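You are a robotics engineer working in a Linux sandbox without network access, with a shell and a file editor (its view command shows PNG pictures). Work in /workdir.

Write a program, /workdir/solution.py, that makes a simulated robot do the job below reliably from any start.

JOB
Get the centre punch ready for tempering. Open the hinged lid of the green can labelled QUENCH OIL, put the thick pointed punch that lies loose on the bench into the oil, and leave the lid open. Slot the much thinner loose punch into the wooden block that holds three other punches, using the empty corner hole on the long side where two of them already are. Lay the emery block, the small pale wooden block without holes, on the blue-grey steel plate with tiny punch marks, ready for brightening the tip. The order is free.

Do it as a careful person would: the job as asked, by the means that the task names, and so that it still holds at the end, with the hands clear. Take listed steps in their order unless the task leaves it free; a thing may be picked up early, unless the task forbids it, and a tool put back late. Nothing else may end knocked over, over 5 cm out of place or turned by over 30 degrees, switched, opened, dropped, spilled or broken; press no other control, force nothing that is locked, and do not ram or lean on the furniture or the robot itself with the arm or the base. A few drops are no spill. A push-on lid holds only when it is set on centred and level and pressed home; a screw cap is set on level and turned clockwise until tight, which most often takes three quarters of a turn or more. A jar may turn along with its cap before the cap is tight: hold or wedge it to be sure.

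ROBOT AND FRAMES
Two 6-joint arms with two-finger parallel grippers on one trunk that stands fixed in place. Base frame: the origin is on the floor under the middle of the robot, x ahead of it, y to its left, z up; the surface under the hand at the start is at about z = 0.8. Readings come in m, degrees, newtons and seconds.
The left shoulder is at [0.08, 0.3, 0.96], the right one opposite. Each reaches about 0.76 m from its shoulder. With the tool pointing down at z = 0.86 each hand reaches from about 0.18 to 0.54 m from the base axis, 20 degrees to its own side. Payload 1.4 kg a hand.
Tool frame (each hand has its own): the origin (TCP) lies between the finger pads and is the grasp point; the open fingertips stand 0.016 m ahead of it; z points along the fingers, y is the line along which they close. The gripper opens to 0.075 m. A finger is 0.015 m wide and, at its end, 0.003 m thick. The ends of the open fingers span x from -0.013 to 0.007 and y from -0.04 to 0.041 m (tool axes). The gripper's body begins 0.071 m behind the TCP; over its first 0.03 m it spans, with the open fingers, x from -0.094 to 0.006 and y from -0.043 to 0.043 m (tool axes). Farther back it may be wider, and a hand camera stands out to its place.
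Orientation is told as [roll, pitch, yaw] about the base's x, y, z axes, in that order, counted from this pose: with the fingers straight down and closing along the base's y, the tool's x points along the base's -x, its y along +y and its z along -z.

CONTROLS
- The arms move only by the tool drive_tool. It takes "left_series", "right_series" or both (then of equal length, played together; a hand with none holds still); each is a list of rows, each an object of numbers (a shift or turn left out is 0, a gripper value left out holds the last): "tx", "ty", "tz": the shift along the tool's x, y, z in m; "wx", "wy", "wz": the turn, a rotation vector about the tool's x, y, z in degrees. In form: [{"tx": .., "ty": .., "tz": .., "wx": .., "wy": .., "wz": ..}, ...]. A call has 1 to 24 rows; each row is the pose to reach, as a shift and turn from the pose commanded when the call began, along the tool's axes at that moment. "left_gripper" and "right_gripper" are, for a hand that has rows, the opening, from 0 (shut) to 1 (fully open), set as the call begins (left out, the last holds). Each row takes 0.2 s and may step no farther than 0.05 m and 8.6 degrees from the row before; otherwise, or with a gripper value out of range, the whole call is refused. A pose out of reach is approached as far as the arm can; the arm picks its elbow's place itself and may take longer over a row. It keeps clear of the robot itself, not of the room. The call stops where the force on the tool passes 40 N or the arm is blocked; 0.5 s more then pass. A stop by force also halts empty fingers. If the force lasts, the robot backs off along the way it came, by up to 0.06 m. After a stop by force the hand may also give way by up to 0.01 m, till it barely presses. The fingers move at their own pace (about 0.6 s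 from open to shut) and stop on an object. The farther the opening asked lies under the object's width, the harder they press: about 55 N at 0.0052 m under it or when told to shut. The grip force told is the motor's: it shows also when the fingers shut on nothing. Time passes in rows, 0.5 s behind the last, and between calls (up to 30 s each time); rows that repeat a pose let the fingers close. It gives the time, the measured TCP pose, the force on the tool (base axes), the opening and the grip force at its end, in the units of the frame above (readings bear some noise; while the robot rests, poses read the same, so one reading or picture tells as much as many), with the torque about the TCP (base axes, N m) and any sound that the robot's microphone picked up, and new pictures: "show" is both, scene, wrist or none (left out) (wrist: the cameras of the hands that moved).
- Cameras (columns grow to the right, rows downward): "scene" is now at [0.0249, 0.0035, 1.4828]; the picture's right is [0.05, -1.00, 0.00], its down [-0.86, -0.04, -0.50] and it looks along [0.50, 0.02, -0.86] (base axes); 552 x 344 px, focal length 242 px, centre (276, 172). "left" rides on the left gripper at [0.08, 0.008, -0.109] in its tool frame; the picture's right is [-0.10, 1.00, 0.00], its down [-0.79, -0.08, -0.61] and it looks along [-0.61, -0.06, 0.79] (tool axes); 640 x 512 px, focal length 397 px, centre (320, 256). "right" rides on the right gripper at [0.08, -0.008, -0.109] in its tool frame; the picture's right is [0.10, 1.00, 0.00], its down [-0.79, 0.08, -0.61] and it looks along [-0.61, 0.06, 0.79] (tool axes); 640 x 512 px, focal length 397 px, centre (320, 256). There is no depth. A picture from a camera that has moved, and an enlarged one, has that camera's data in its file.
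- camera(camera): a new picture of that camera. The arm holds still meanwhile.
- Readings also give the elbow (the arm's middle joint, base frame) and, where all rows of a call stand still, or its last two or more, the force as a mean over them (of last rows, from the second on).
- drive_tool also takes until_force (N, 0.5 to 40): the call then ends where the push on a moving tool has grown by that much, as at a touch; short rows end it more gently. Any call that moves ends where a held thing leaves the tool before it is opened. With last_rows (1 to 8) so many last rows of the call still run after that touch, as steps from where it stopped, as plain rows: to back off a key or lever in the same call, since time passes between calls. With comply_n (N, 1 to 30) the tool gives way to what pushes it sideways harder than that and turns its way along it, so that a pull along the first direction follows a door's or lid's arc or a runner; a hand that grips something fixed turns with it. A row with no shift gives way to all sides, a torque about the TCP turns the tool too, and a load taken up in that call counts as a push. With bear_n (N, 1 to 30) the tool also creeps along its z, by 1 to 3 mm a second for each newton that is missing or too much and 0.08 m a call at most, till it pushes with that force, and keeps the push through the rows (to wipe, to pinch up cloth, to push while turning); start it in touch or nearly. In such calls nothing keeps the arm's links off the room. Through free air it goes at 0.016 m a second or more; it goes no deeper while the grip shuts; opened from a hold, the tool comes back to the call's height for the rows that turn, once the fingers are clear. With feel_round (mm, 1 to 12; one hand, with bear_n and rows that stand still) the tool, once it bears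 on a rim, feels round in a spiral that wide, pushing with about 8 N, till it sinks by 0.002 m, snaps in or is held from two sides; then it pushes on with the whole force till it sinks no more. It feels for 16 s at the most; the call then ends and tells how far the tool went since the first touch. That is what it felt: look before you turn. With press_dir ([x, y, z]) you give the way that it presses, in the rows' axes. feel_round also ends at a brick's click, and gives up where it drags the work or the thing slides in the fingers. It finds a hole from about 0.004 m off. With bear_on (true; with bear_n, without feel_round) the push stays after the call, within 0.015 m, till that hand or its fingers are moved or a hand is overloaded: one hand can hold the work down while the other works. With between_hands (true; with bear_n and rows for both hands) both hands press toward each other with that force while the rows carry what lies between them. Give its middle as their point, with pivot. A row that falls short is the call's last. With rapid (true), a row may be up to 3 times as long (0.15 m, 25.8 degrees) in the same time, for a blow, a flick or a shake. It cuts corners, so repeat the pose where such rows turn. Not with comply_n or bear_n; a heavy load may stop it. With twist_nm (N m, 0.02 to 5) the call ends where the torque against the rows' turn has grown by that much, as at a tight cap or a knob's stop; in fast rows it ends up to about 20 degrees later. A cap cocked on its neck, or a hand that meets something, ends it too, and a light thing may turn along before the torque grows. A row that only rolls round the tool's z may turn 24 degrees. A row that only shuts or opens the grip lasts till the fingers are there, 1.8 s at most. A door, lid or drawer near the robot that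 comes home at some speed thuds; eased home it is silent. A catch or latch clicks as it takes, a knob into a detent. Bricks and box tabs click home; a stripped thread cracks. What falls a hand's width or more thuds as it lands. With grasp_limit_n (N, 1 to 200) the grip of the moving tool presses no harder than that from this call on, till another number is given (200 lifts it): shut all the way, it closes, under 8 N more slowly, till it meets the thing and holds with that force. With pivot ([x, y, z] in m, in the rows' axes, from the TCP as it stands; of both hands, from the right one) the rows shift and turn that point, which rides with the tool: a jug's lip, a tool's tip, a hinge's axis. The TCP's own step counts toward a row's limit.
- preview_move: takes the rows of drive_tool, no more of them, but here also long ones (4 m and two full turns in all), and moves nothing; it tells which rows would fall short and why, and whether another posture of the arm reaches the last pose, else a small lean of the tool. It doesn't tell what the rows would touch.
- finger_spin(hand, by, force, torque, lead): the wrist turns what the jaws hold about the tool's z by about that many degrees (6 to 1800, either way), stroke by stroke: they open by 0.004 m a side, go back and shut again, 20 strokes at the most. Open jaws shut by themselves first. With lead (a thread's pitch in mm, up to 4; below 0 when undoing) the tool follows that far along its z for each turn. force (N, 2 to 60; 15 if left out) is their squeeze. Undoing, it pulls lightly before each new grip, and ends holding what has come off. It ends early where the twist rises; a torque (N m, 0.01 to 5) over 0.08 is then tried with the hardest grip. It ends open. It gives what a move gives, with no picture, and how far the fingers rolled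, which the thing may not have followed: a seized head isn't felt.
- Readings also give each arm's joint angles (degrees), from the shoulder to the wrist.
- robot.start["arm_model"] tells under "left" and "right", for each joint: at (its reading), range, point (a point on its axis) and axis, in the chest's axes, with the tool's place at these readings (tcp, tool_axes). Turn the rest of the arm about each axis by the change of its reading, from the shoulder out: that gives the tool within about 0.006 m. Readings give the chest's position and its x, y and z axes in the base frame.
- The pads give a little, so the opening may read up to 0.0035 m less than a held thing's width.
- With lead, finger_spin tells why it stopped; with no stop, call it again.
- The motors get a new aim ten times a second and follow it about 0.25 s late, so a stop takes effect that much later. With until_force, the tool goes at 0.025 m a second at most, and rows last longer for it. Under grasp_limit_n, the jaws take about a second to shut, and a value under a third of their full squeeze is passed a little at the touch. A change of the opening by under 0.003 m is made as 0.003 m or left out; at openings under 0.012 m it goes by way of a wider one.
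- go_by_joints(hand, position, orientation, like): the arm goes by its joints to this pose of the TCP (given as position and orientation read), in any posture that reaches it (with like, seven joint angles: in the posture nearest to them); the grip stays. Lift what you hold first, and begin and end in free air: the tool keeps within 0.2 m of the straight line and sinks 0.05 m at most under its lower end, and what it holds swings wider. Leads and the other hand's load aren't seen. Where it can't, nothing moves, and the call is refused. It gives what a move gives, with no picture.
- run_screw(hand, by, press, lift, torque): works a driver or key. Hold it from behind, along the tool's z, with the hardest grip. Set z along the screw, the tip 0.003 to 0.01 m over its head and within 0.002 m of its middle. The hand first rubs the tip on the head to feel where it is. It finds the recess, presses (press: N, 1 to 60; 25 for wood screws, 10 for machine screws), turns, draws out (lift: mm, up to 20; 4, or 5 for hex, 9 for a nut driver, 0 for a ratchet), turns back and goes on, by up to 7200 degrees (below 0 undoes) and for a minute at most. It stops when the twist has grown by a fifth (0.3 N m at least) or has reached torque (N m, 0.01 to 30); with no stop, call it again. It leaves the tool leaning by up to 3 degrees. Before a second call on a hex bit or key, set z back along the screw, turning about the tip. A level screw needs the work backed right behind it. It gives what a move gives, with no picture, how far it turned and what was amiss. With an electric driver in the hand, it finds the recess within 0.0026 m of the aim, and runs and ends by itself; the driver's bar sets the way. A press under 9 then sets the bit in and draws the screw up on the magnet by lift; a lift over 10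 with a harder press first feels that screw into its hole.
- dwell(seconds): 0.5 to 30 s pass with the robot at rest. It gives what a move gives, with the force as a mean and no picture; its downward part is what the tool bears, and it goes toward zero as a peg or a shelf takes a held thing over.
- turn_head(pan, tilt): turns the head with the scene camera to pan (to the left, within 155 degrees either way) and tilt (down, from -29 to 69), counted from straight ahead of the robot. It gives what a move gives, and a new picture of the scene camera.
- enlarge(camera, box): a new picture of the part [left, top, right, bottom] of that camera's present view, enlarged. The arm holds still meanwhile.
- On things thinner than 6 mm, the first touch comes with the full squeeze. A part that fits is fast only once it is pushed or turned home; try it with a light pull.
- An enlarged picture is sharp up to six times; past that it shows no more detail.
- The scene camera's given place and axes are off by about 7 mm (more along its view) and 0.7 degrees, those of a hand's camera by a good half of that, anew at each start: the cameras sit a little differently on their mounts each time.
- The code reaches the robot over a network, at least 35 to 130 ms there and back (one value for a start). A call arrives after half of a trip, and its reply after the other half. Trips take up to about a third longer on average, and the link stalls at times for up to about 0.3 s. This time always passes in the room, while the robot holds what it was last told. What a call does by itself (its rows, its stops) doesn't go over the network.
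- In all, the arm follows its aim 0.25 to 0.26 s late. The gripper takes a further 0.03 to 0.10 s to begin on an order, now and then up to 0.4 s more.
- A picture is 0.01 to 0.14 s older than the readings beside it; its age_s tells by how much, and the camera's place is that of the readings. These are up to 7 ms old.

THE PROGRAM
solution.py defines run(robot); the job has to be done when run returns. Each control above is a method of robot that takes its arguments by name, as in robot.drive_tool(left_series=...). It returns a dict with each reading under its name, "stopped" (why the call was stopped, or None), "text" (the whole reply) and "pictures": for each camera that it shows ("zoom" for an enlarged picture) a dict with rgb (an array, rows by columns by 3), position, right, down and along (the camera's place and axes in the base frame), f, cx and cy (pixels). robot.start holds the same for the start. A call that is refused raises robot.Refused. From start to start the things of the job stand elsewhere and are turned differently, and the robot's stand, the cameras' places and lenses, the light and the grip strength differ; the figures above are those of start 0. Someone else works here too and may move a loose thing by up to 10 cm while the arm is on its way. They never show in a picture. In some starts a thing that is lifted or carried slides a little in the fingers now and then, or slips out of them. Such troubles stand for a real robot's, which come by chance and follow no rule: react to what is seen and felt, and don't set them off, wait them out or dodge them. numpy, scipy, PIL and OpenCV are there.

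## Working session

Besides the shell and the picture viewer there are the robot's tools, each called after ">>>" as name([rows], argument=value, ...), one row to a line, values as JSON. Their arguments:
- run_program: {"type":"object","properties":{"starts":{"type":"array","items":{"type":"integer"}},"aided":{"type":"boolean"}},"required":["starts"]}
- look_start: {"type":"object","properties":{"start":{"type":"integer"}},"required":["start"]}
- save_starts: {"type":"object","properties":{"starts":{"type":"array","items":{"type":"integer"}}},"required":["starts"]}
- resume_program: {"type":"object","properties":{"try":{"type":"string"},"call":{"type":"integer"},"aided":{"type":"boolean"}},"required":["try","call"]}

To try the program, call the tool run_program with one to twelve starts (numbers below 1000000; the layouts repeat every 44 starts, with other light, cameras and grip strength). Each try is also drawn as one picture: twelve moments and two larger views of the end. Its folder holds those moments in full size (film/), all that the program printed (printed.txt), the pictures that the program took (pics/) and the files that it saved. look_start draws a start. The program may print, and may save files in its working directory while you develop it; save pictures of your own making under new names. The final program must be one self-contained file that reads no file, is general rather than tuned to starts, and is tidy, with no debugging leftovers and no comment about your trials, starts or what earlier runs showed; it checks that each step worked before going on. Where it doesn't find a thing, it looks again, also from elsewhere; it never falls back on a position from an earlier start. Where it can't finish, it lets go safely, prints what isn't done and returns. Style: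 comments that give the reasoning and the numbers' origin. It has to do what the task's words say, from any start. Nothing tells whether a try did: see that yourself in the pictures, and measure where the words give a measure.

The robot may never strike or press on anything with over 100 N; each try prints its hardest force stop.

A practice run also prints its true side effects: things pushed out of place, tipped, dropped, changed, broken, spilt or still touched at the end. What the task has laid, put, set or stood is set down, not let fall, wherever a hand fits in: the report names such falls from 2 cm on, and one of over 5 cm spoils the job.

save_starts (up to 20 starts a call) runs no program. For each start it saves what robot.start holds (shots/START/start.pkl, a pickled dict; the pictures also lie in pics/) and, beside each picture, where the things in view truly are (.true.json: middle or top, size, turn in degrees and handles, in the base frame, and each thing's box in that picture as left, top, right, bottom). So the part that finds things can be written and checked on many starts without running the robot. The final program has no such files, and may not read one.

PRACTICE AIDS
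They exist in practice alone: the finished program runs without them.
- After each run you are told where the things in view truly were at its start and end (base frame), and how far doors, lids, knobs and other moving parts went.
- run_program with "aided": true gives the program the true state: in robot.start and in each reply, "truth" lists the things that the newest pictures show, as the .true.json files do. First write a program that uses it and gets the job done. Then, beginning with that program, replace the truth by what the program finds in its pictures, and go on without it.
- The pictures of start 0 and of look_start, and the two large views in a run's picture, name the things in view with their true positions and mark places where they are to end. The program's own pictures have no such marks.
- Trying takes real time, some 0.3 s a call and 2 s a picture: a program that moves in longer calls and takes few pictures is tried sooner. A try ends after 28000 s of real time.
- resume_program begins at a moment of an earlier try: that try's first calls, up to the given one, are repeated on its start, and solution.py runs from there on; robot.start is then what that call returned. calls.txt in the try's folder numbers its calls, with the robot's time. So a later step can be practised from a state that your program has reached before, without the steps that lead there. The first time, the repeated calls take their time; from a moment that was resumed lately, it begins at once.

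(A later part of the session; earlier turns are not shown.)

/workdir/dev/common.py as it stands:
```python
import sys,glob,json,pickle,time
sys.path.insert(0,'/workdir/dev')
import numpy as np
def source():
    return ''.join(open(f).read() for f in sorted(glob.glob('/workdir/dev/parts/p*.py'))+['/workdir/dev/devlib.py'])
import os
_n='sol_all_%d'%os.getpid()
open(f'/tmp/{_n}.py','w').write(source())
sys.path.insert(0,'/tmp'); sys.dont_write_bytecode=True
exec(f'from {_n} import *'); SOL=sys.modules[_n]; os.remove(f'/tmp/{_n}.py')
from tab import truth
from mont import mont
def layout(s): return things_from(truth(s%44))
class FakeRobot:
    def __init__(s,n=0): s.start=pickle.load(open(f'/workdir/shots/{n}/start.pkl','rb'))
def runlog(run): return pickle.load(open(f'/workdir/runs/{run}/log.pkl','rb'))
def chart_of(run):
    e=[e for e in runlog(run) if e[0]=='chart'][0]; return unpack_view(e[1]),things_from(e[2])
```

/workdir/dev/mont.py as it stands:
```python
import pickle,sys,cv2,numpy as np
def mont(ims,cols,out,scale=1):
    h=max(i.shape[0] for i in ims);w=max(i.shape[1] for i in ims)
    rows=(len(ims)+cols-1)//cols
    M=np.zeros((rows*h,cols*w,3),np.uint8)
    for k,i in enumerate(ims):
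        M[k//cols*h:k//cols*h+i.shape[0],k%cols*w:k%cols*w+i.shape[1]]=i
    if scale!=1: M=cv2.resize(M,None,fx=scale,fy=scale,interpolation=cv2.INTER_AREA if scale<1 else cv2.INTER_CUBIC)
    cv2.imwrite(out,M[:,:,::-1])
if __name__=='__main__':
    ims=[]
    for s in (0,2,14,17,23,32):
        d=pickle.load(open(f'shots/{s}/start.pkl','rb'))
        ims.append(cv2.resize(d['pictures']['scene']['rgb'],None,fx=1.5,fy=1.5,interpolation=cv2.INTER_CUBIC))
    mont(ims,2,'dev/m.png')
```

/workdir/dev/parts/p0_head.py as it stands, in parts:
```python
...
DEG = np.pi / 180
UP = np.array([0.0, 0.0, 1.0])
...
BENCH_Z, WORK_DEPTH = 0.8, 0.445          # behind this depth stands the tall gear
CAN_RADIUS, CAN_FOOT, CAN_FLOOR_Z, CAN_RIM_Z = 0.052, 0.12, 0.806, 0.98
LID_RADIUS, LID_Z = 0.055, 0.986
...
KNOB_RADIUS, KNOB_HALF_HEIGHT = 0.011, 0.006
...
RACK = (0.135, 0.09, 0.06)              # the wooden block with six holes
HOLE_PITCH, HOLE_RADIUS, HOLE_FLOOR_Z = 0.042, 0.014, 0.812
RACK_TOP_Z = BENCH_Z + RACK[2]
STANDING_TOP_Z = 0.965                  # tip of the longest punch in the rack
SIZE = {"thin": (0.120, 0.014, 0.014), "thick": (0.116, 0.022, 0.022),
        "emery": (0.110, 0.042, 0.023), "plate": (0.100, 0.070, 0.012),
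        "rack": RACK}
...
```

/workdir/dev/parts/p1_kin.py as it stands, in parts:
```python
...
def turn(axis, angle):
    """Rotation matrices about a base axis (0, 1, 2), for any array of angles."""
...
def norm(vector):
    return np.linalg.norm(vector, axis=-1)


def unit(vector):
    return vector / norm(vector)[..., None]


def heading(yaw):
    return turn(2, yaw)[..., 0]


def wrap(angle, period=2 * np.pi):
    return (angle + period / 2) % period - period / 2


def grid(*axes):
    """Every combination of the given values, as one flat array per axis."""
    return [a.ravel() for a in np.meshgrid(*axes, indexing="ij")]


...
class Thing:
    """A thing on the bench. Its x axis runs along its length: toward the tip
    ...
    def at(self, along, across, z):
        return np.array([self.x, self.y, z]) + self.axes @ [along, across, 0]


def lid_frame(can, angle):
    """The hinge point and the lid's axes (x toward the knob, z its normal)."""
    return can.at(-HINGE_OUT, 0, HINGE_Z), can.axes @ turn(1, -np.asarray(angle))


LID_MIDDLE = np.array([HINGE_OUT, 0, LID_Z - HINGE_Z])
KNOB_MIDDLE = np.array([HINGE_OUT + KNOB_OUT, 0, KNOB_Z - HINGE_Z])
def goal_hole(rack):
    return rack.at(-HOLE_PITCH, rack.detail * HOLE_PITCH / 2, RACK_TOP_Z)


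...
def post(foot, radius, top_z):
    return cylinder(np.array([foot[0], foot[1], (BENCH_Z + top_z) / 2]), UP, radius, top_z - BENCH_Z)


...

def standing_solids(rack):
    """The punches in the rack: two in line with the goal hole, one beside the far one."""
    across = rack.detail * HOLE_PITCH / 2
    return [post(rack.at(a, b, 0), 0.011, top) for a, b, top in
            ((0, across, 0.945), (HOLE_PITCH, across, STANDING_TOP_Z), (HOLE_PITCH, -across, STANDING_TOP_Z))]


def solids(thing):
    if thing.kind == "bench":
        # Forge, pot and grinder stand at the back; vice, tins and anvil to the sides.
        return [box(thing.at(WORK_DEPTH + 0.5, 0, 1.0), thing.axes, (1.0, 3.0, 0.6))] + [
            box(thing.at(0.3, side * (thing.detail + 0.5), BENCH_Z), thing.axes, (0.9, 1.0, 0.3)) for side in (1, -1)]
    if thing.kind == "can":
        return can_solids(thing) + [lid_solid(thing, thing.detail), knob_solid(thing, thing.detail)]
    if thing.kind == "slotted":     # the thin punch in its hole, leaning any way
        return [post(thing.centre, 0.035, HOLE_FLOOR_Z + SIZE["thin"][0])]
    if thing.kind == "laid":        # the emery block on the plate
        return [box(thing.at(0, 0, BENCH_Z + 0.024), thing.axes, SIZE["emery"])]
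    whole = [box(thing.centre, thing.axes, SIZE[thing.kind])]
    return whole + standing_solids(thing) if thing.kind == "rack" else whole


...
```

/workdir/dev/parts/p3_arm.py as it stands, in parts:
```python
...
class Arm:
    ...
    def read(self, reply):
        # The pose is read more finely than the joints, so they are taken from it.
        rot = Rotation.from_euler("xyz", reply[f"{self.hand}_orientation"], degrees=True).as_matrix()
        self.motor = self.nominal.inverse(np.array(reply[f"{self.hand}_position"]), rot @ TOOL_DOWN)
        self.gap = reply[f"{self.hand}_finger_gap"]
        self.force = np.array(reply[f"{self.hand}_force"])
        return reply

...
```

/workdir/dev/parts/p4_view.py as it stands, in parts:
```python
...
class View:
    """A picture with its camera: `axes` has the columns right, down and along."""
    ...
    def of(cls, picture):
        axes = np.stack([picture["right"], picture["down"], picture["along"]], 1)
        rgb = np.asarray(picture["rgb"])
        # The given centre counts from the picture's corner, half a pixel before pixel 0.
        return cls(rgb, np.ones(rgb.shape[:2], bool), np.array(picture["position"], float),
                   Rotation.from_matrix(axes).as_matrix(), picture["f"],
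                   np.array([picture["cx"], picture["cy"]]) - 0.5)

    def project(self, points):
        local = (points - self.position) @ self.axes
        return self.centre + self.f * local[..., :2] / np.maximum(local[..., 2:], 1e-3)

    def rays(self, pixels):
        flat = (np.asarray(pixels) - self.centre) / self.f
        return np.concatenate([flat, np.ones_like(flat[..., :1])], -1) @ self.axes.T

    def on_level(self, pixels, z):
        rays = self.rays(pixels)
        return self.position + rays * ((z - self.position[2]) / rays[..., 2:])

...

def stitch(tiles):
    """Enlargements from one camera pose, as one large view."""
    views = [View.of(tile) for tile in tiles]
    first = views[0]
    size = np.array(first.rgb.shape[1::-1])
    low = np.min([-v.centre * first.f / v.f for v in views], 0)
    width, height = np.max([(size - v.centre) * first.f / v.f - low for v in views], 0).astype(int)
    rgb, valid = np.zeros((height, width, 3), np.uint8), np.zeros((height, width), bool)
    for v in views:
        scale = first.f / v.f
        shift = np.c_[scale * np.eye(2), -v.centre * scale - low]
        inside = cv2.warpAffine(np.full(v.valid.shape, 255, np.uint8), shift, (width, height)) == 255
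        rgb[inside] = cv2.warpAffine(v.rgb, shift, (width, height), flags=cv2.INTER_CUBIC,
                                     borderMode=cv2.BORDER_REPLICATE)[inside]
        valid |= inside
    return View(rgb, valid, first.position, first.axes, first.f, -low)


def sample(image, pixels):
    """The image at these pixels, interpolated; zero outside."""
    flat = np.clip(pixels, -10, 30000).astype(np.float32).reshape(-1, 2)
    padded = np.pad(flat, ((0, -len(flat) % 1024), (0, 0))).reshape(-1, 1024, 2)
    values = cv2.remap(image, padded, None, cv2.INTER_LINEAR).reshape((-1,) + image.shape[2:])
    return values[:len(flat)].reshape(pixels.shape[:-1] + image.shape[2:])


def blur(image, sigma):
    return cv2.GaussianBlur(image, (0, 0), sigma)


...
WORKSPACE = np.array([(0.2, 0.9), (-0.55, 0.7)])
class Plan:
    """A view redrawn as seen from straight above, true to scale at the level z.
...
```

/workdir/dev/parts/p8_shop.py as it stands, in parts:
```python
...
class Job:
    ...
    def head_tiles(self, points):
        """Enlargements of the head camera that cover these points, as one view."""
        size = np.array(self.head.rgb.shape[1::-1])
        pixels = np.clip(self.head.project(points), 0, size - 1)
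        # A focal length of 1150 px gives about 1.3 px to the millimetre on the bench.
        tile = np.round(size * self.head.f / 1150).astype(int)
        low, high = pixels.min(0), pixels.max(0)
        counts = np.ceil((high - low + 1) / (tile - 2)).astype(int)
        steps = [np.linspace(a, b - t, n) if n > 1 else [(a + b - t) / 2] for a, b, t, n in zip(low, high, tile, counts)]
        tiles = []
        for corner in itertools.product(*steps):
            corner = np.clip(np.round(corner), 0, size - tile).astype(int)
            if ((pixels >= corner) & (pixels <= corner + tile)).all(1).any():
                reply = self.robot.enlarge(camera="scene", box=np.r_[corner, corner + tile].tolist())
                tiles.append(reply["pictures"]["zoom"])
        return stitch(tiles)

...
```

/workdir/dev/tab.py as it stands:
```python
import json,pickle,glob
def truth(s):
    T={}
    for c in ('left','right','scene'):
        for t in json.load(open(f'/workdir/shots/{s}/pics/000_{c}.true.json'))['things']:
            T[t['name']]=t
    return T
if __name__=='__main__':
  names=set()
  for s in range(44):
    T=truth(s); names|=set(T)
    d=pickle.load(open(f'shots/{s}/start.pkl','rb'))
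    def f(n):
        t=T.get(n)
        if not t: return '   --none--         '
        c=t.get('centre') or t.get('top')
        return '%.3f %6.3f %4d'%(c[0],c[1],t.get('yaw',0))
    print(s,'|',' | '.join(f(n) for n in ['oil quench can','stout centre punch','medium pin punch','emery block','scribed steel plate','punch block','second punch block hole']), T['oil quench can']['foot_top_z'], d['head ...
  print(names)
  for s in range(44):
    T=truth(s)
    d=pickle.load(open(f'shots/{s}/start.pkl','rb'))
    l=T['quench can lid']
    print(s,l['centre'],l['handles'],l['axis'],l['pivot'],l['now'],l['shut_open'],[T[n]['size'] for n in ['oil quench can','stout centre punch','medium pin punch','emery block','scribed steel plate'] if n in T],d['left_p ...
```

```bash
cd /workdir/dev; cat > parts/p6_find.py <<'E'
# ------------------------------------------------------------ finding things

def work_area(bench):
    """Where the loose things may lie, as x and y ranges."""
    return np.array([(bench.x - 0.03, bench.x + WORK_DEPTH + 0.06), WORKSPACE[1]])


def front_edge(view):
    """The x at which the bench's even brightness ends toward the robot."""
    plan = Plan(view, BENCH_Z, 0.002, [(0.15, 0.55), (-0.3, 0.4)])
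    profile = np.median(np.log(plan.rgb.mean(-1) + 6), 1)
    off = np.flatnonzero(abs(profile - np.median(profile[-50:])) > 0.3)
    # The slab's front face shows as a strip of about 0.01 m before the edge.
    return plan.points[off[-1] if len(off) else 0, 0, 0] + 0.008


def hull(view, corners):
    """Indices of the points that make up a convex piece's outline, and their pixels."""
    pixels = np.clip(view.project(corners), -5000, 5000)
    order = cv2.convexHull(pixels.astype(np.float32), returnPoints=False).ravel()
    return order, pixels[order]


def covered(view, pieces, margin=0.003):
    """The view with these convex pieces, and a margin round them, masked out."""
    mask = np.ones(view.valid.shape, np.uint8)
    for corners in pieces:
        if ((corners - view.position) @ view.axes[:, 2]).max() > 0.02:
            polygon = hull(view, corners)[1].astype(np.int32)
            cv2.fillConvexPoly(mask, polygon, 0)
            cv2.polylines(mask, [polygon], True, 0, int(2 * margin * view.f / norm(corners[0] - view.position)) + 1)
    return replace(view, valid=view.valid & (mask > 0))


def toned(view, bench):
    """The view as lightness, warmth (red over blue) and greenness, each as the
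    log of its ratio to the bare bench, which takes out exposure and colour cast."""
    mix = np.array([[1 / 3, 1, -0.5], [1 / 3, 0, 1], [1 / 3, -1, -0.5]], np.float32)
    tones = blur(np.log(view.rgb.astype(np.float32) + 6) @ mix, 0.6)
    rows, columns = grid(*(np.arange(0, n, 8) for n in view.valid.shape))
    pixels = np.c_[columns, rows]
    depth = view.on_level(pixels, BENCH_Z)[:, 0] - bench.x
    bare = view.valid[rows, columns] & (view.rays(pixels)[:, 2] < -0.3) & (depth > 0.01) & (depth < WORK_DEPTH)
    return replace(view, rgb=tones - np.median(tones[rows, columns][bare if bare.sum() > 50 else ...], 0))


def ramp(value, zero, one):
    return np.clip((value - zero) / (one - zero), 0, 1)


def likeness(kind, tones):
    """How well tones suit a kind of thing, from 0 to 1. Measured against the bench,
    wood has warmth 0.5 and greenness 0.07; the plate warmth -0.2; the can's
    paint greenness 0.06 to 0.11; a punch's flanks lightness -0.4 or less."""
    light, warm, green = np.moveaxis(tones, -1, 0)
    if kind in ("emery", "rack"):
        return ramp(warm, 0.2, 0.38) * ramp(green, 0.01, 0.045)
    if kind == "plate":
        return ramp(warm, -0.04, -0.16) * ramp(green, 0.04, 0.02) * ramp(light, -0.6, -0.35)
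    if kind == "can":
        return ramp(green, 0.02, 0.055) * ramp(warm, 0.12, 0.02)
    return ramp(light, -0.1, -0.5)


def ring(radius, z, x=0.0, y=0.0):
    return radius * heading(np.arange(0, 360, 15) * DEG) + [x, y, z]


def corners_of(size, levels=(-0.5, 0.5)):
    return np.stack(grid([-0.5, 0.5], [-0.5, 0.5], levels), 1) * size


# The punches' radius along their length, from the head: the dark shank, then the bright tip.
SHANK = {"thin": [(-0.06, 0.0038), (-0.026, 0.007), (0.016, 0.007)],
         "thick": [(-0.058, 0.006), (-0.026, 0.011), (0.022, 0.011)]}
TIP = {"thin": [(0.06, 0.0023)], "thick": [(0.043, 0.0075), (0.052, 0.0045), (0.058, 0.001)]}


def pieces(kind, detail=0.0):
    """A thing's convex pieces about its centre, upper ones first, each with how its
    outline counts: any edge, dark inside, or only as a cover for later pieces."""
    if kind in SHANK:
        shank, tip = (np.concatenate([ring(r, x)[:, ::-1] for x, r in part[kind]]) for part in (SHANK, TIP))
        return [("dark", shank), ("edge", np.concatenate([shank, tip]))]
    if kind == "can":
        hinge, axes = lid_frame(Thing(kind, 0, 0, 0), detail)
        knob, lid = (hinge + (middle + np.concatenate([ring(r, h), ring(r, -h)])) @ axes.T for middle, r, h in
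                     ((KNOB_MIDDLE, KNOB_RADIUS, KNOB_HALF_HEIGHT), (LID_MIDDLE, LID_RADIUS, 0.002)))
        wall = np.concatenate([ring(CAN_RADIUS, z) for z in (CAN_FLOOR_Z, CAN_RIM_Z)])
        foot = corners_of([CAN_FOOT, CAN_FOOT, 1], [BENCH_Z, CAN_FLOOR_Z])
        return [("edge", piece - BENCH_Z * UP) for piece in (knob, lid, wall, foot)]
    block = [("edge", corners_of(SIZE[kind], [0.5])), ("edge", corners_of(SIZE[kind]))]
    if kind != "rack":
        return block
    top = RACK[2] / 2
    standing = [("cover", np.concatenate([ring(0.013, top, x, y), ring(0.02, top + 0.1, x, y)]))
                for x, y in FILLED_HOLES * [1, detail]]
    return standing + [("edge", ring(HOLE_RADIUS, top, x, y)) for x, y in EMPTY_HOLES * [1, detail]] + block


def placed(thing):
    """The thing's pieces where it stands."""
    if thing.kind in SIZE or thing.kind == "can":
        return [thing.centre + corners @ thing.axes.T for _, corners in pieces(thing.kind, thing.detail)]
    return []


def outline(view, model, centre, axes):
    """Points along a model's visible outline, their outward normals in the picture,
    and whether the inside is to be the darker."""
    points, normals, dark, covers = [], [], [], []
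    for role, corners in model:
        corners = centre + corners @ axes.T
        order, pixels = hull(view, corners)
        sides = np.roll(pixels, -1, 0) - pixels
        outward = unit(sides[:, ::-1] * [1, -1] + 1e-9)
        outward *= np.sign(((pixels - pixels.mean(0)) * outward).sum())
        if role != "cover":
            length = np.r_[0, np.cumsum(norm(sides))]
            marks = np.arange(0, length[-1], 0.003 * view.f / norm(centre - view.position))
            along = np.stack([np.interp(marks, length, column) for column in corners[np.r_[order, order[0]]].T], 1)
            free = np.ones(len(marks), bool)
            for polygon, faces in covers:
                free &= ((view.project(along)[:, None] - polygon) * faces).sum(-1).max(-1) > 0.5
            points.append(along[free])
            normals.append(outward[np.searchsorted(length, marks[free], "right") - 1])
            dark.append(np.full(free.sum(), role == "dark"))
        covers.append((pixels, outward))
    return np.concatenate(points), np.concatenate(normals), np.concatenate(dark)


# Shifts and turns that a fit may make; a turn of one moves a point 0.05 m out by one.
SLIDING = np.array([[1, 0, 0, 0, 0, 0], [0, 1, 0, 0, 0, 0], [0, 0, 0, 0, 0, 20.0]])
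# The support that an outline has by chance on the bare bench.
CHANCE = 0.2


def fit(view, model, centre, axes, reach, freedoms=SLIDING):
    """Move a model by up to about `reach` till its outline lies on the toned view's edges.
    Returns its centre and axes, the edges' support (0 to 1) and the share in view."""
    trials = np.stack(grid(*[np.arange(-3, 4)] * len(freedoms)), 1)
    valid = cv2.erode(view.valid.astype(np.uint8), np.ones((3, 3), np.uint8), borderValue=0)
    for step in np.geomspace(reach / 3, 0.0003, int(np.log2(reach / 0.0009)) + 2):
        points, normals, dark = outline(view, model, centre, axes)
        moves = step * (freedoms[:, None, :3] + np.cross(freedoms[:, None, 3:], points - centre))
        pixels = view.project(points)
        pixels = pixels + np.tensordot(trials, view.project(points + moves) - pixels, 1)
        across = normals * max(1.3, 0.7 * step * view.f / norm(centre - view.position))
        jump = sample(view.rgb, pixels + across) - sample(view.rgb, pixels - across)
        jump = np.where(dark, np.maximum(jump[..., 0], 0), norm(jump * [1, 1.3, 2.5]))
        seen = sample(valid, pixels) > 0
        support = np.where(seen, jump / (jump + 0.2), CHANCE)
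        best = (support.mean(1) - 1e-4 * norm(trials)).argmax()
        change = step * trials[best] @ freedoms
        centre, axes = centre + change[:3], Rotation.from_rotvec(change[3:]).as_matrix() @ axes
    return centre, axes, support[best][seen[best]].mean() if seen[best].any() else 0.0, seen[best].mean()


def blobs(view, kind, area, count):
    """Places and yaws (up to half a turn) where a patch of the kind's colour and size stands out."""
    cell, levels = 0.002, [BENCH_Z + 0.008]
    if kind == "can":
        cell, levels, size = 0.004, [CAN_FLOOR_Z + 0.01, LID_Z], (0.08, 0.08)
    elif kind in SHANK:
        size = (0.07, SIZE[kind][1] + 0.003)
    else:
        cell, levels, size = 0.003, [BENCH_Z + share * SIZE[kind][2] for share in (0.4, 1)], SIZE[kind][:2]
    plans = [Plan(view, z, cell, area) for z in levels]
    like = np.mean([likeness(kind, plan.rgb) * plan.valid for plan in plans], 0, dtype=np.float32)
    offsets = np.arange(-0.09, 0.091, cell)
    yaws = np.arange(0, 180, 90 if kind == "can" else 10) * DEG
    responses = []
    for yaw in yaws:
        local = np.stack(np.meshgrid(offsets, offsets, indexing="ij"), -1) @ turn(2, yaw)[:2, :2]
        beyond = (abs(local) - np.array(size) / 2).max(-1)
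        inside, around = beyond < 0, (beyond > 0.15 * size[1]) & (beyond < 0.15 * size[1] + 0.008)
        responses.append(cv2.filter2D(like, -1, inside / inside.sum() - around / around.sum()))
    response, which = np.max(responses, 0), np.argmax(responses, 0)
    for _ in range(count):
        _, best, _, (j, i) = cv2.minMaxLoc(response)
        if best < 0.12:
            return
        yield plans[0].points[i, j], yaws[which[i, j]]
        cv2.circle(response, (j, i), int(0.03 / cell), 0, -1)


def refined(view, thing, reach, lift=0.0):
    """The thing fitted to a toned view, its score and the share of it in view."""
    centre, axes, support, share = fit(view, pieces(thing.kind, thing.detail), thing.centre + lift * UP, thing.axes, reach)
    thing = replace(thing, x=centre[0], y=centre[1], yaw=np.arctan2(axes[1, 0], axes[0, 0]))
    # Its colour must suit as well. Of the rack the empty holes must show wood.
    if thing.kind == "can":
        probes = np.concatenate([ring(0.03, z - BENCH_Z) for z in (0.83, 0.95, LID_Z)])
    elif thing.kind == "rack":
        probes = np.concatenate([ring(0.008, RACK[2] / 2, x, y) for x, y in EMPTY_HOLES * [1, thing.detail]])
    elif thing.kind in SHANK:
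        probes = np.concatenate([ring(0.8 * SIZE[thing.kind][1] / 2, x)[:, ::-1] for x in (-0.03, -0.02, -0.01, 0, 0.01)])
    else:
        probes = np.stack(grid(np.linspace(-0.4, 0.4, 9), np.linspace(-0.35, 0.35, 5), [0.5]), 1) * SIZE[thing.kind]
    pixels = view.project(centre + probes @ axes.T)
    seen = sample(view.valid.astype(np.uint8), pixels) > 0
    colour = likeness(thing.kind, sample(view.rgb, pixels))[seen].mean() if seen.any() else 0.0
    return thing, support, colour, share


def candidates(view, kind, area, count=4):
    out = []
    for spot, yaw in blobs(view, kind, area, count):
        if kind == "can":
            guesses = [Thing(kind, *spot[:2], a) for a in np.arange(0, 360, 22.5) * DEG]
        elif kind == "rack":
            guesses = [Thing(kind, *spot[:2], yaw + a, side) for a in (0, np.pi) for side in (1, -1)]
        elif kind in SHANK:     # the dark shank's middle lies 0.02 m behind the punch's
            guesses = [Thing(kind, *(spot + 0.02 * heading(a))[:2], a) for a in (yaw, yaw + np.pi)]
        else:
            guesses = [Thing(kind, *spot[:2], yaw)]
        out += [refined(view, guess, 0.009) for guess in guesses]
    return sorted(out, key=lambda o: -o[1])


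E
python3 - <<'E'
import re
p='/workdir/dev/parts/p0_head.py'; s=open(p).read()
s=s.replace('''RACK_TOP_Z = BENCH_Z''','''# The holes, with the one to be filled first: two punches stand in line with it, one beside the far one.
EMPTY_HOLES = HOLE_PITCH * np.array([(-1, 0.5), (-1, -0.5), (0, -0.5)])
FILLED_HOLES = HOLE_PITCH * np.array([(0, 0.5), (1, 0.5), (1, -0.5)])
RACK_TOP_Z = BENCH_Z''')
open(p,'w').write(s)
p='/workdir/dev/parts/p1_kin.py'; s=open(p).read()
a=s.index('def standing_solids'); b=s.index('def solids(thing)')
s=s[:a]+'''def standing_solids(rack):
    return [post(rack.at(x, y, 0), 0.011, top) for (x, y), top in zip(FILLED_HOLES * [1, rack.detail], STANDING_TOP_Z)]


'''+s[b:]
s=s.replace("rack.at(-HOLE_PITCH, rack.detail * HOLE_PITCH / 2, RACK_TOP_Z)","rack.at(*EMPTY_HOLES[0] * [1, rack.detail], RACK_TOP_Z)")
open(p,'w').write(s)
p='/workdir/dev/parts/p0_head.py'; s=open(p).read()
s=s.replace("STANDING_TOP_Z = 0.965                  # tip of the longest punch in the rack","STANDING_TOP_Z = (0.945, 0.965, 0.965)  # the tips of the punches in them")
s=s.replace('''RACK_TOP_Z = BENCH_Z + RACK[2]
STANDING_TOP_Z = (0.945, 0.965, 0.965)  # the tips of the punches in them
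''','''STANDING_TOP_Z = (0.945, 0.965, 0.965)  # the tips of the punches in them
RACK_TOP_Z = BENCH_Z + RACK[2]
''')
open(p,'w').write(s)
p='/workdir/dev/parts/p4_view.py'; s=open(p).read()
s=s.replace('''def stitch(tiles):
    """Enlargements from one camera pose, as one large view."""
    views = [View.of(tile) for tile in tiles]
''','''def stitch(tiles, whole):
    """Enlargements from one camera pose, as one large view exposed like the whole picture."""
    views = [View.of(tile) for tile in tiles]
    for v in views:
        spots = np.stack(grid(*(np.arange(8, n - 8, 8) for n in v.valid.shape[::-1])), 1)
        there = sample(whole.rgb, whole.project(whole.position + v.rays(spots)))
        gain = np.median((there + 1.0) / (sample(blur(v.rgb, 2), spots) + 1.0), 0)
        v.rgb = np.clip(v.rgb * gain, 0, 255).astype(np.uint8)
''')
open(p,'w').write(s)
p='/workdir/dev/parts/p8_shop.py'; s=open(p).read()
s=s.replace("return stitch(tiles)","return stitch(tiles, self.head)")
open(p,'w').write(s)
E
cat >> common.py <<'E'
RUNS=['015_start%d'%s for s in (17,32,39,10,2,31,14,26)]+['012_start0','014_start24']
def pic(path):
    d=json.load(open(path[:-4]+'.json')); d['rgb']=cv2.imread(path)[:,:,::-1].copy(); return d
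def restitch(run):
    fs=sorted(glob.glob(f'/workdir/runs/{run}/pics/*_zoom.png')); n0=int(os.path.basename(fs[0])[:3])
    fs=[f for k,f in enumerate(fs) if int(os.path.basename(f)[:3])==n0+k]
    return stitch([pic(f) for f in fs],View.of(pic(f'/workdir/runs/{run}/pics/{n0-1:03d}_scene.png')))
def draw(im,view,thing,col=(255,255,0),lift=0):
    P,N,D=outline(view,pieces(thing.kind,thing.detail),thing.centre+lift*UP,thing.axes)
    for p in np.round(view.project(P)).astype(int):
        if 0<=p[0]<im.shape[1] and 0<=p[1]<im.shape[0]: im[p[1],p[0]]=col
E
cat /workdir/runs/015_start26/pics/012_zoom.json | cut -c1-600
cat > t23.py <<'E'
from common import *
for r in RUNS:
    _,T=chart_of(r); v=restitch(r); e=front_edge(v); print(r,'edge',round(e-T['bench'].x,3))
    bench=Thing('bench',e,0,0); tv=toned(v,bench); area=work_area(bench)
    for k in ('can','rack','emery','plate','thick','thin'):
        t0=time.time(); C=candidates(tv,k,area); dt=time.time()-t0; t=T[k]; per=np.pi if k in('emery','plate') else 2*np.pi
        def err(c): return np.r_[(c.x-t.x)*1e3,(c.y-t.y)*1e3,wrap(c.yaw-t.yaw,per)/DEG]
        good=[c for c in C if norm(err(c[0])[:2])<25 and abs(err(c[0])[2])<10 and c[0].detail==t.detail]
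        bad=[c for c in C if not any(c is g for g in good)]
        f=lambda c:'%s s%.2f c%.2f v%.2f'%(err(c[0]).round(0),*c[1:])
        print('  ',k,'%.1fs'%dt,good and f(good[0]),'|',bad and f(bad[0]))
        if good and k in('can','rack','thick','emery'): tv=covered(tv,placed(good[0][0]))
E
python3 t23.py
```

```text
{"position": [0.0338, 0.0071, 1.493], "right": [0.0877, -0.9961, 0.0], "down": [-0.7852, -0.0692, -0.6154], "along": [0.613, 0.054, -0.7882], "f": 1150.6, "cx": 975.1, "cy": 444.0, "age_s": 0.043}
015_start17 edge 0.014
   can 2.0s [7. 6. 1.] s0.56 c0.97 v1.00 | [ 7.  6. 91.] s0.53 c0.96 v1.00
   rack 0.6s [7. 9. 0.] s0.63 c1.00 v1.00 | [7. 8. 0.] s0.62 c0.67 v1.00
   emery 0.1s [8. 2. 0.] s0.57 c1.00 v1.00 | [294. 564.  64.] s0.53 c0.81 v0.95
   plate 0.1s [11.  6.  0.] s0.65 c1.00 v1.00 | [  41. -572.   46.] s0.48 c0.43 v1.00
   thick 0.2s [] | [ 128. -571.  133.] s0.45 c1.00 v0.51
   thin 0.2s [ 9. 10.  1.] s0.49 c0.80 v1.00 | [375. 155.  60.] s0.57 c0.95 v0.69
015_start32 edge 0.004
   can 2.1s [-6. -3. -0.] s0.35 c0.84 v1.00 | [ -6.  -3. -91.] s0.35 c0.84 v1.00
   rack 0.6s [-7.  2.  0.] s0.59 c1.00 v0.91 | [-7.  2.  0.] s0.59 c0.67 v0.90
   emery 0.1s [-2.  0. -1.] s0.59 c1.00 v1.00 | [290. 554.  78.] s0.52 c0.92 v0.91
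   plate 0.1s [-4.  3.  1.] s0.64 c1.00 v1.00 | [ -0. 483. -25.] s0.23 c0.58 v0.94
   thick 0.2s [] | [ -81.  451. -106.] s0.45 c1.00 v1.00
   thin 0.2s [-7.  6.  1.] s0.47 c0.51 v1.00 | [ 264. -234. -167.] s0.46 c0.80 v1.00
015_start39 edge 0.006
   can 2.1s [-5. -1.  1.] s0.45 c0.80 v1.00 | [  -5.   -2. -179.] s0.42 c0.80 v1.00
   rack 0.5s [-3. -4.  0.] s0.51 c1.00 v1.00 | [-3. -4.  0.] s0.52 c0.67 v1.00
   emery 0.1s [-8.  2. -0.] s0.57 c1.00 v1.00 | [ 79. 840.  74.] s0.33 c0.86 v1.00
   plate 0.1s [] | [  0. 698.  41.] s0.32 c0.82 v1.00
   thick 0.2s [] | [283. 461. -87.] s0.45 c0.75 v0.85
   thin 0.2s [] | [287. 350. 163.] s0.50 c0.95 v1.00
015_start10 edge 0.002
   can 1.9s [ -3. -10.   1.] s0.52 c0.99 v1.00 | [  -3.  -10. -179.] s0.50 c0.99 v1.00
   rack 0.5s [-4. -9.  0.] s0.66 c1.00 v1.00 | [-4. -9.  0.] s0.65 c0.67 v1.00
   emery 0.1s [ -1. -17.   1.] s0.63 c1.00 v1.00 | [164. 865. -36.] s0.43 c0.91 v1.00
   plate 0.1s [ -1. -12.   0.] s0.61 c0.97 v0.86 | [ 15. -17. -14.] s0.27 c0.87 v1.00
   thick 0.2s [-7. -4. -1.] s0.45 c0.97 v1.00 | [ 218.  483. -117.] s0.41 c0.74 v0.91
   thin 0.2s [] | [339. 268. 114.] s0.54 c0.95 v0.76
015_start2 edge 0.004
   can 1.8s [-10.  13.   0.] s0.29 c0.93 v1.00 | [ -9.   0. -13.] s0.37 c0.88 v1.00
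   rack 0.5s [-0.  3.  0.] s0.64 c1.00 v1.00 | [-0.  4.  0.] s0.63 c0.67 v1.00
   emery 0.1s [-1. -4. -0.] s0.61 c1.00 v1.00 | [345. 643.  71.] s0.44 c0.81 v0.84
   plate 0.1s [ 3. -2.  0.] s0.63 c1.00 v1.00 | [116. 848. -12.] s0.31 c1.00 v1.00
   thick 0.2s [-0. -2.  1.] s0.45 c0.59 v1.00 | [ 347.  507. -143.] s0.42 c0.74 v0.85
   thin 0.2s [] | [279. 358. 168.] s0.53 c0.99 v0.81
015_start31 edge 0.014
   can 1.8s [  5. -13.   0.] s0.55 c0.92 v1.00 | [  6. -12. -90.] s0.53 c0.92 v1.00
   rack 0.5s [  6. -14.   1.] s0.56 c1.00 v1.00 | [  6. -14.   1.] s0.56 c0.67 v1.00
   emery 0.1s [  7. -11.   0.] s0.56 c1.00 v1.00 | [180. 693.  44.] s0.44 c0.66 v0.80
   plate 0.1s [  6. -11.  -0.] s0.58 c1.00 v1.00 | [  7. -26.   1.] s0.40 c0.89 v1.00
   thick 0.2s [] | [-177. -187.  -97.] s0.45 c1.00 v1.00
   thin 0.2s [] | [ 305.  114. -166.] s0.50 c0.94 v0.78
015_start14 edge 0.0
   can 1.9s [-7. -7.  0.] s0.55 c0.93 v1.00 | [-7. -7. 90.] s0.53 c0.93 v1.00
   rack 0.6s [-8. -8.  0.] s0.52 c0.98 v1.00 | [-8. -8.  1.] s0.53 c0.65 v1.00
   emery 0.1s [-10.  -7.  -1.] s0.57 c1.00 v1.00 | [135. 507.   6.] s0.52 c0.73 v1.00
   plate 0.1s [-8. -7.  0.] s0.63 c1.00 v1.00 | [-138.  518.  -32.] s0.20 c0.89 v0.66
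   thick 0.2s [] | [-119.  367.  -12.] s0.47 c1.00 v0.80
   thin 0.2s [] | [  297. -1047.     1.] s0.50 c0.79 v0.69
015_start26 edge 0.016
   can 1.8s [14.  7. -0.] s0.56 c0.76 v1.00 | [14.  7. 90.] s0.53 c0.77 v1.00
   rack 0.5s [17. 12. -0.] s0.62 c1.00 v1.00 | [17. 12.  0.] s0.61 c0.67 v1.00
   emery 0.1s [10.  5. -0.] s0.55 c1.00 v1.00 | [230. 698. -20.] s0.45 c0.80 v0.83
   plate 0.1s [13.  6. -1.] s0.59 c1.00 v1.00 | [  85. -414.   21.] s0.52 c0.36 v1.00
   thick 0.2s [] | [-175. -448.  -99.] s0.38 c0.99 v0.60
   thin 0.2s [] | [375. 194.  71.] s0.51 c0.94 v0.66
012_start0 edge 0.012
   can 1.7s [6. 2. 1.] s0.55 c0.90 v1.00 | [ 6.  2. 92.] s0.52 c0.91 v1.00
   rack 0.5s [2. 2. 0.] s0.57 c1.00 v1.00 | [2. 2. 1.] s0.56 c0.66 v1.00
   emery 0.1s [ 6. -1.  0.] s0.62 c1.00 v1.00 | [301. 592. -42.] s0.55 c0.80 v0.78
   plate 0.1s [8. 0. 0.] s0.59 c0.99 v1.00 | [  43. -400.    7.] s0.52 c0.40 v1.00
   thick 0.2s [] | [351. 407. 159.] s0.45 c0.69 v0.65
   thin 0.2s [] | [ 380.  178. -143.] s0.50 c0.91 v0.67
014_start24 edge -0.008
   can 1.8s [-13. -10.  -0.] s0.54 c0.73 v1.00 | [-13. -10. -90.] s0.52 c0.74 v1.00
   rack 0.5s [-14. -11.  -0.] s0.59 c0.99 v1.00 | [-14. -11.  -0.] s0.60 c0.66 v1.00
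   emery 0.1s [-15. -11.  -0.] s0.64 c1.00 v1.00 | [-30.  -9.  -0.] s0.56 c1.00 v1.00
   plate 0.1s [-17. -11.   0.] s0.62 c1.00 v1.00 | [  55. -387.   16.] s0.56 c0.44 v0.71
   thick 0.2s [] | [328. 534.  99.] s0.46 c0.77 v0.70
   thin 0.2s [] | [ 336.  227. -179.] s0.56 c0.96 v0.77
```

```bash
cd /workdir/dev; cat > t24.py <<'E'
from common import *
ims=[]
for r in RUNS[:8]:
    _,T=chart_of(r); v=restitch(r); e=front_edge(v)
    bench=Thing('bench',e,0,0); tv=toned(v,bench); area=work_area(bench)
    c=candidates(tv,'can',area)[0][0]
    im=np.clip(v.rgb*1.4,0,255).astype(np.uint8); draw(im,v,c)
    p=v.project(c.at(0,0,0.9)).astype(int); x0,y0=max(p[0]-170,0),max(p[1]-230,0)
    ims.append(im[y0:y0+430,x0:x0+340])
mont(ims,4,'m.png',1.3)
E
python3 t24.py
```

```text
(no output)
```

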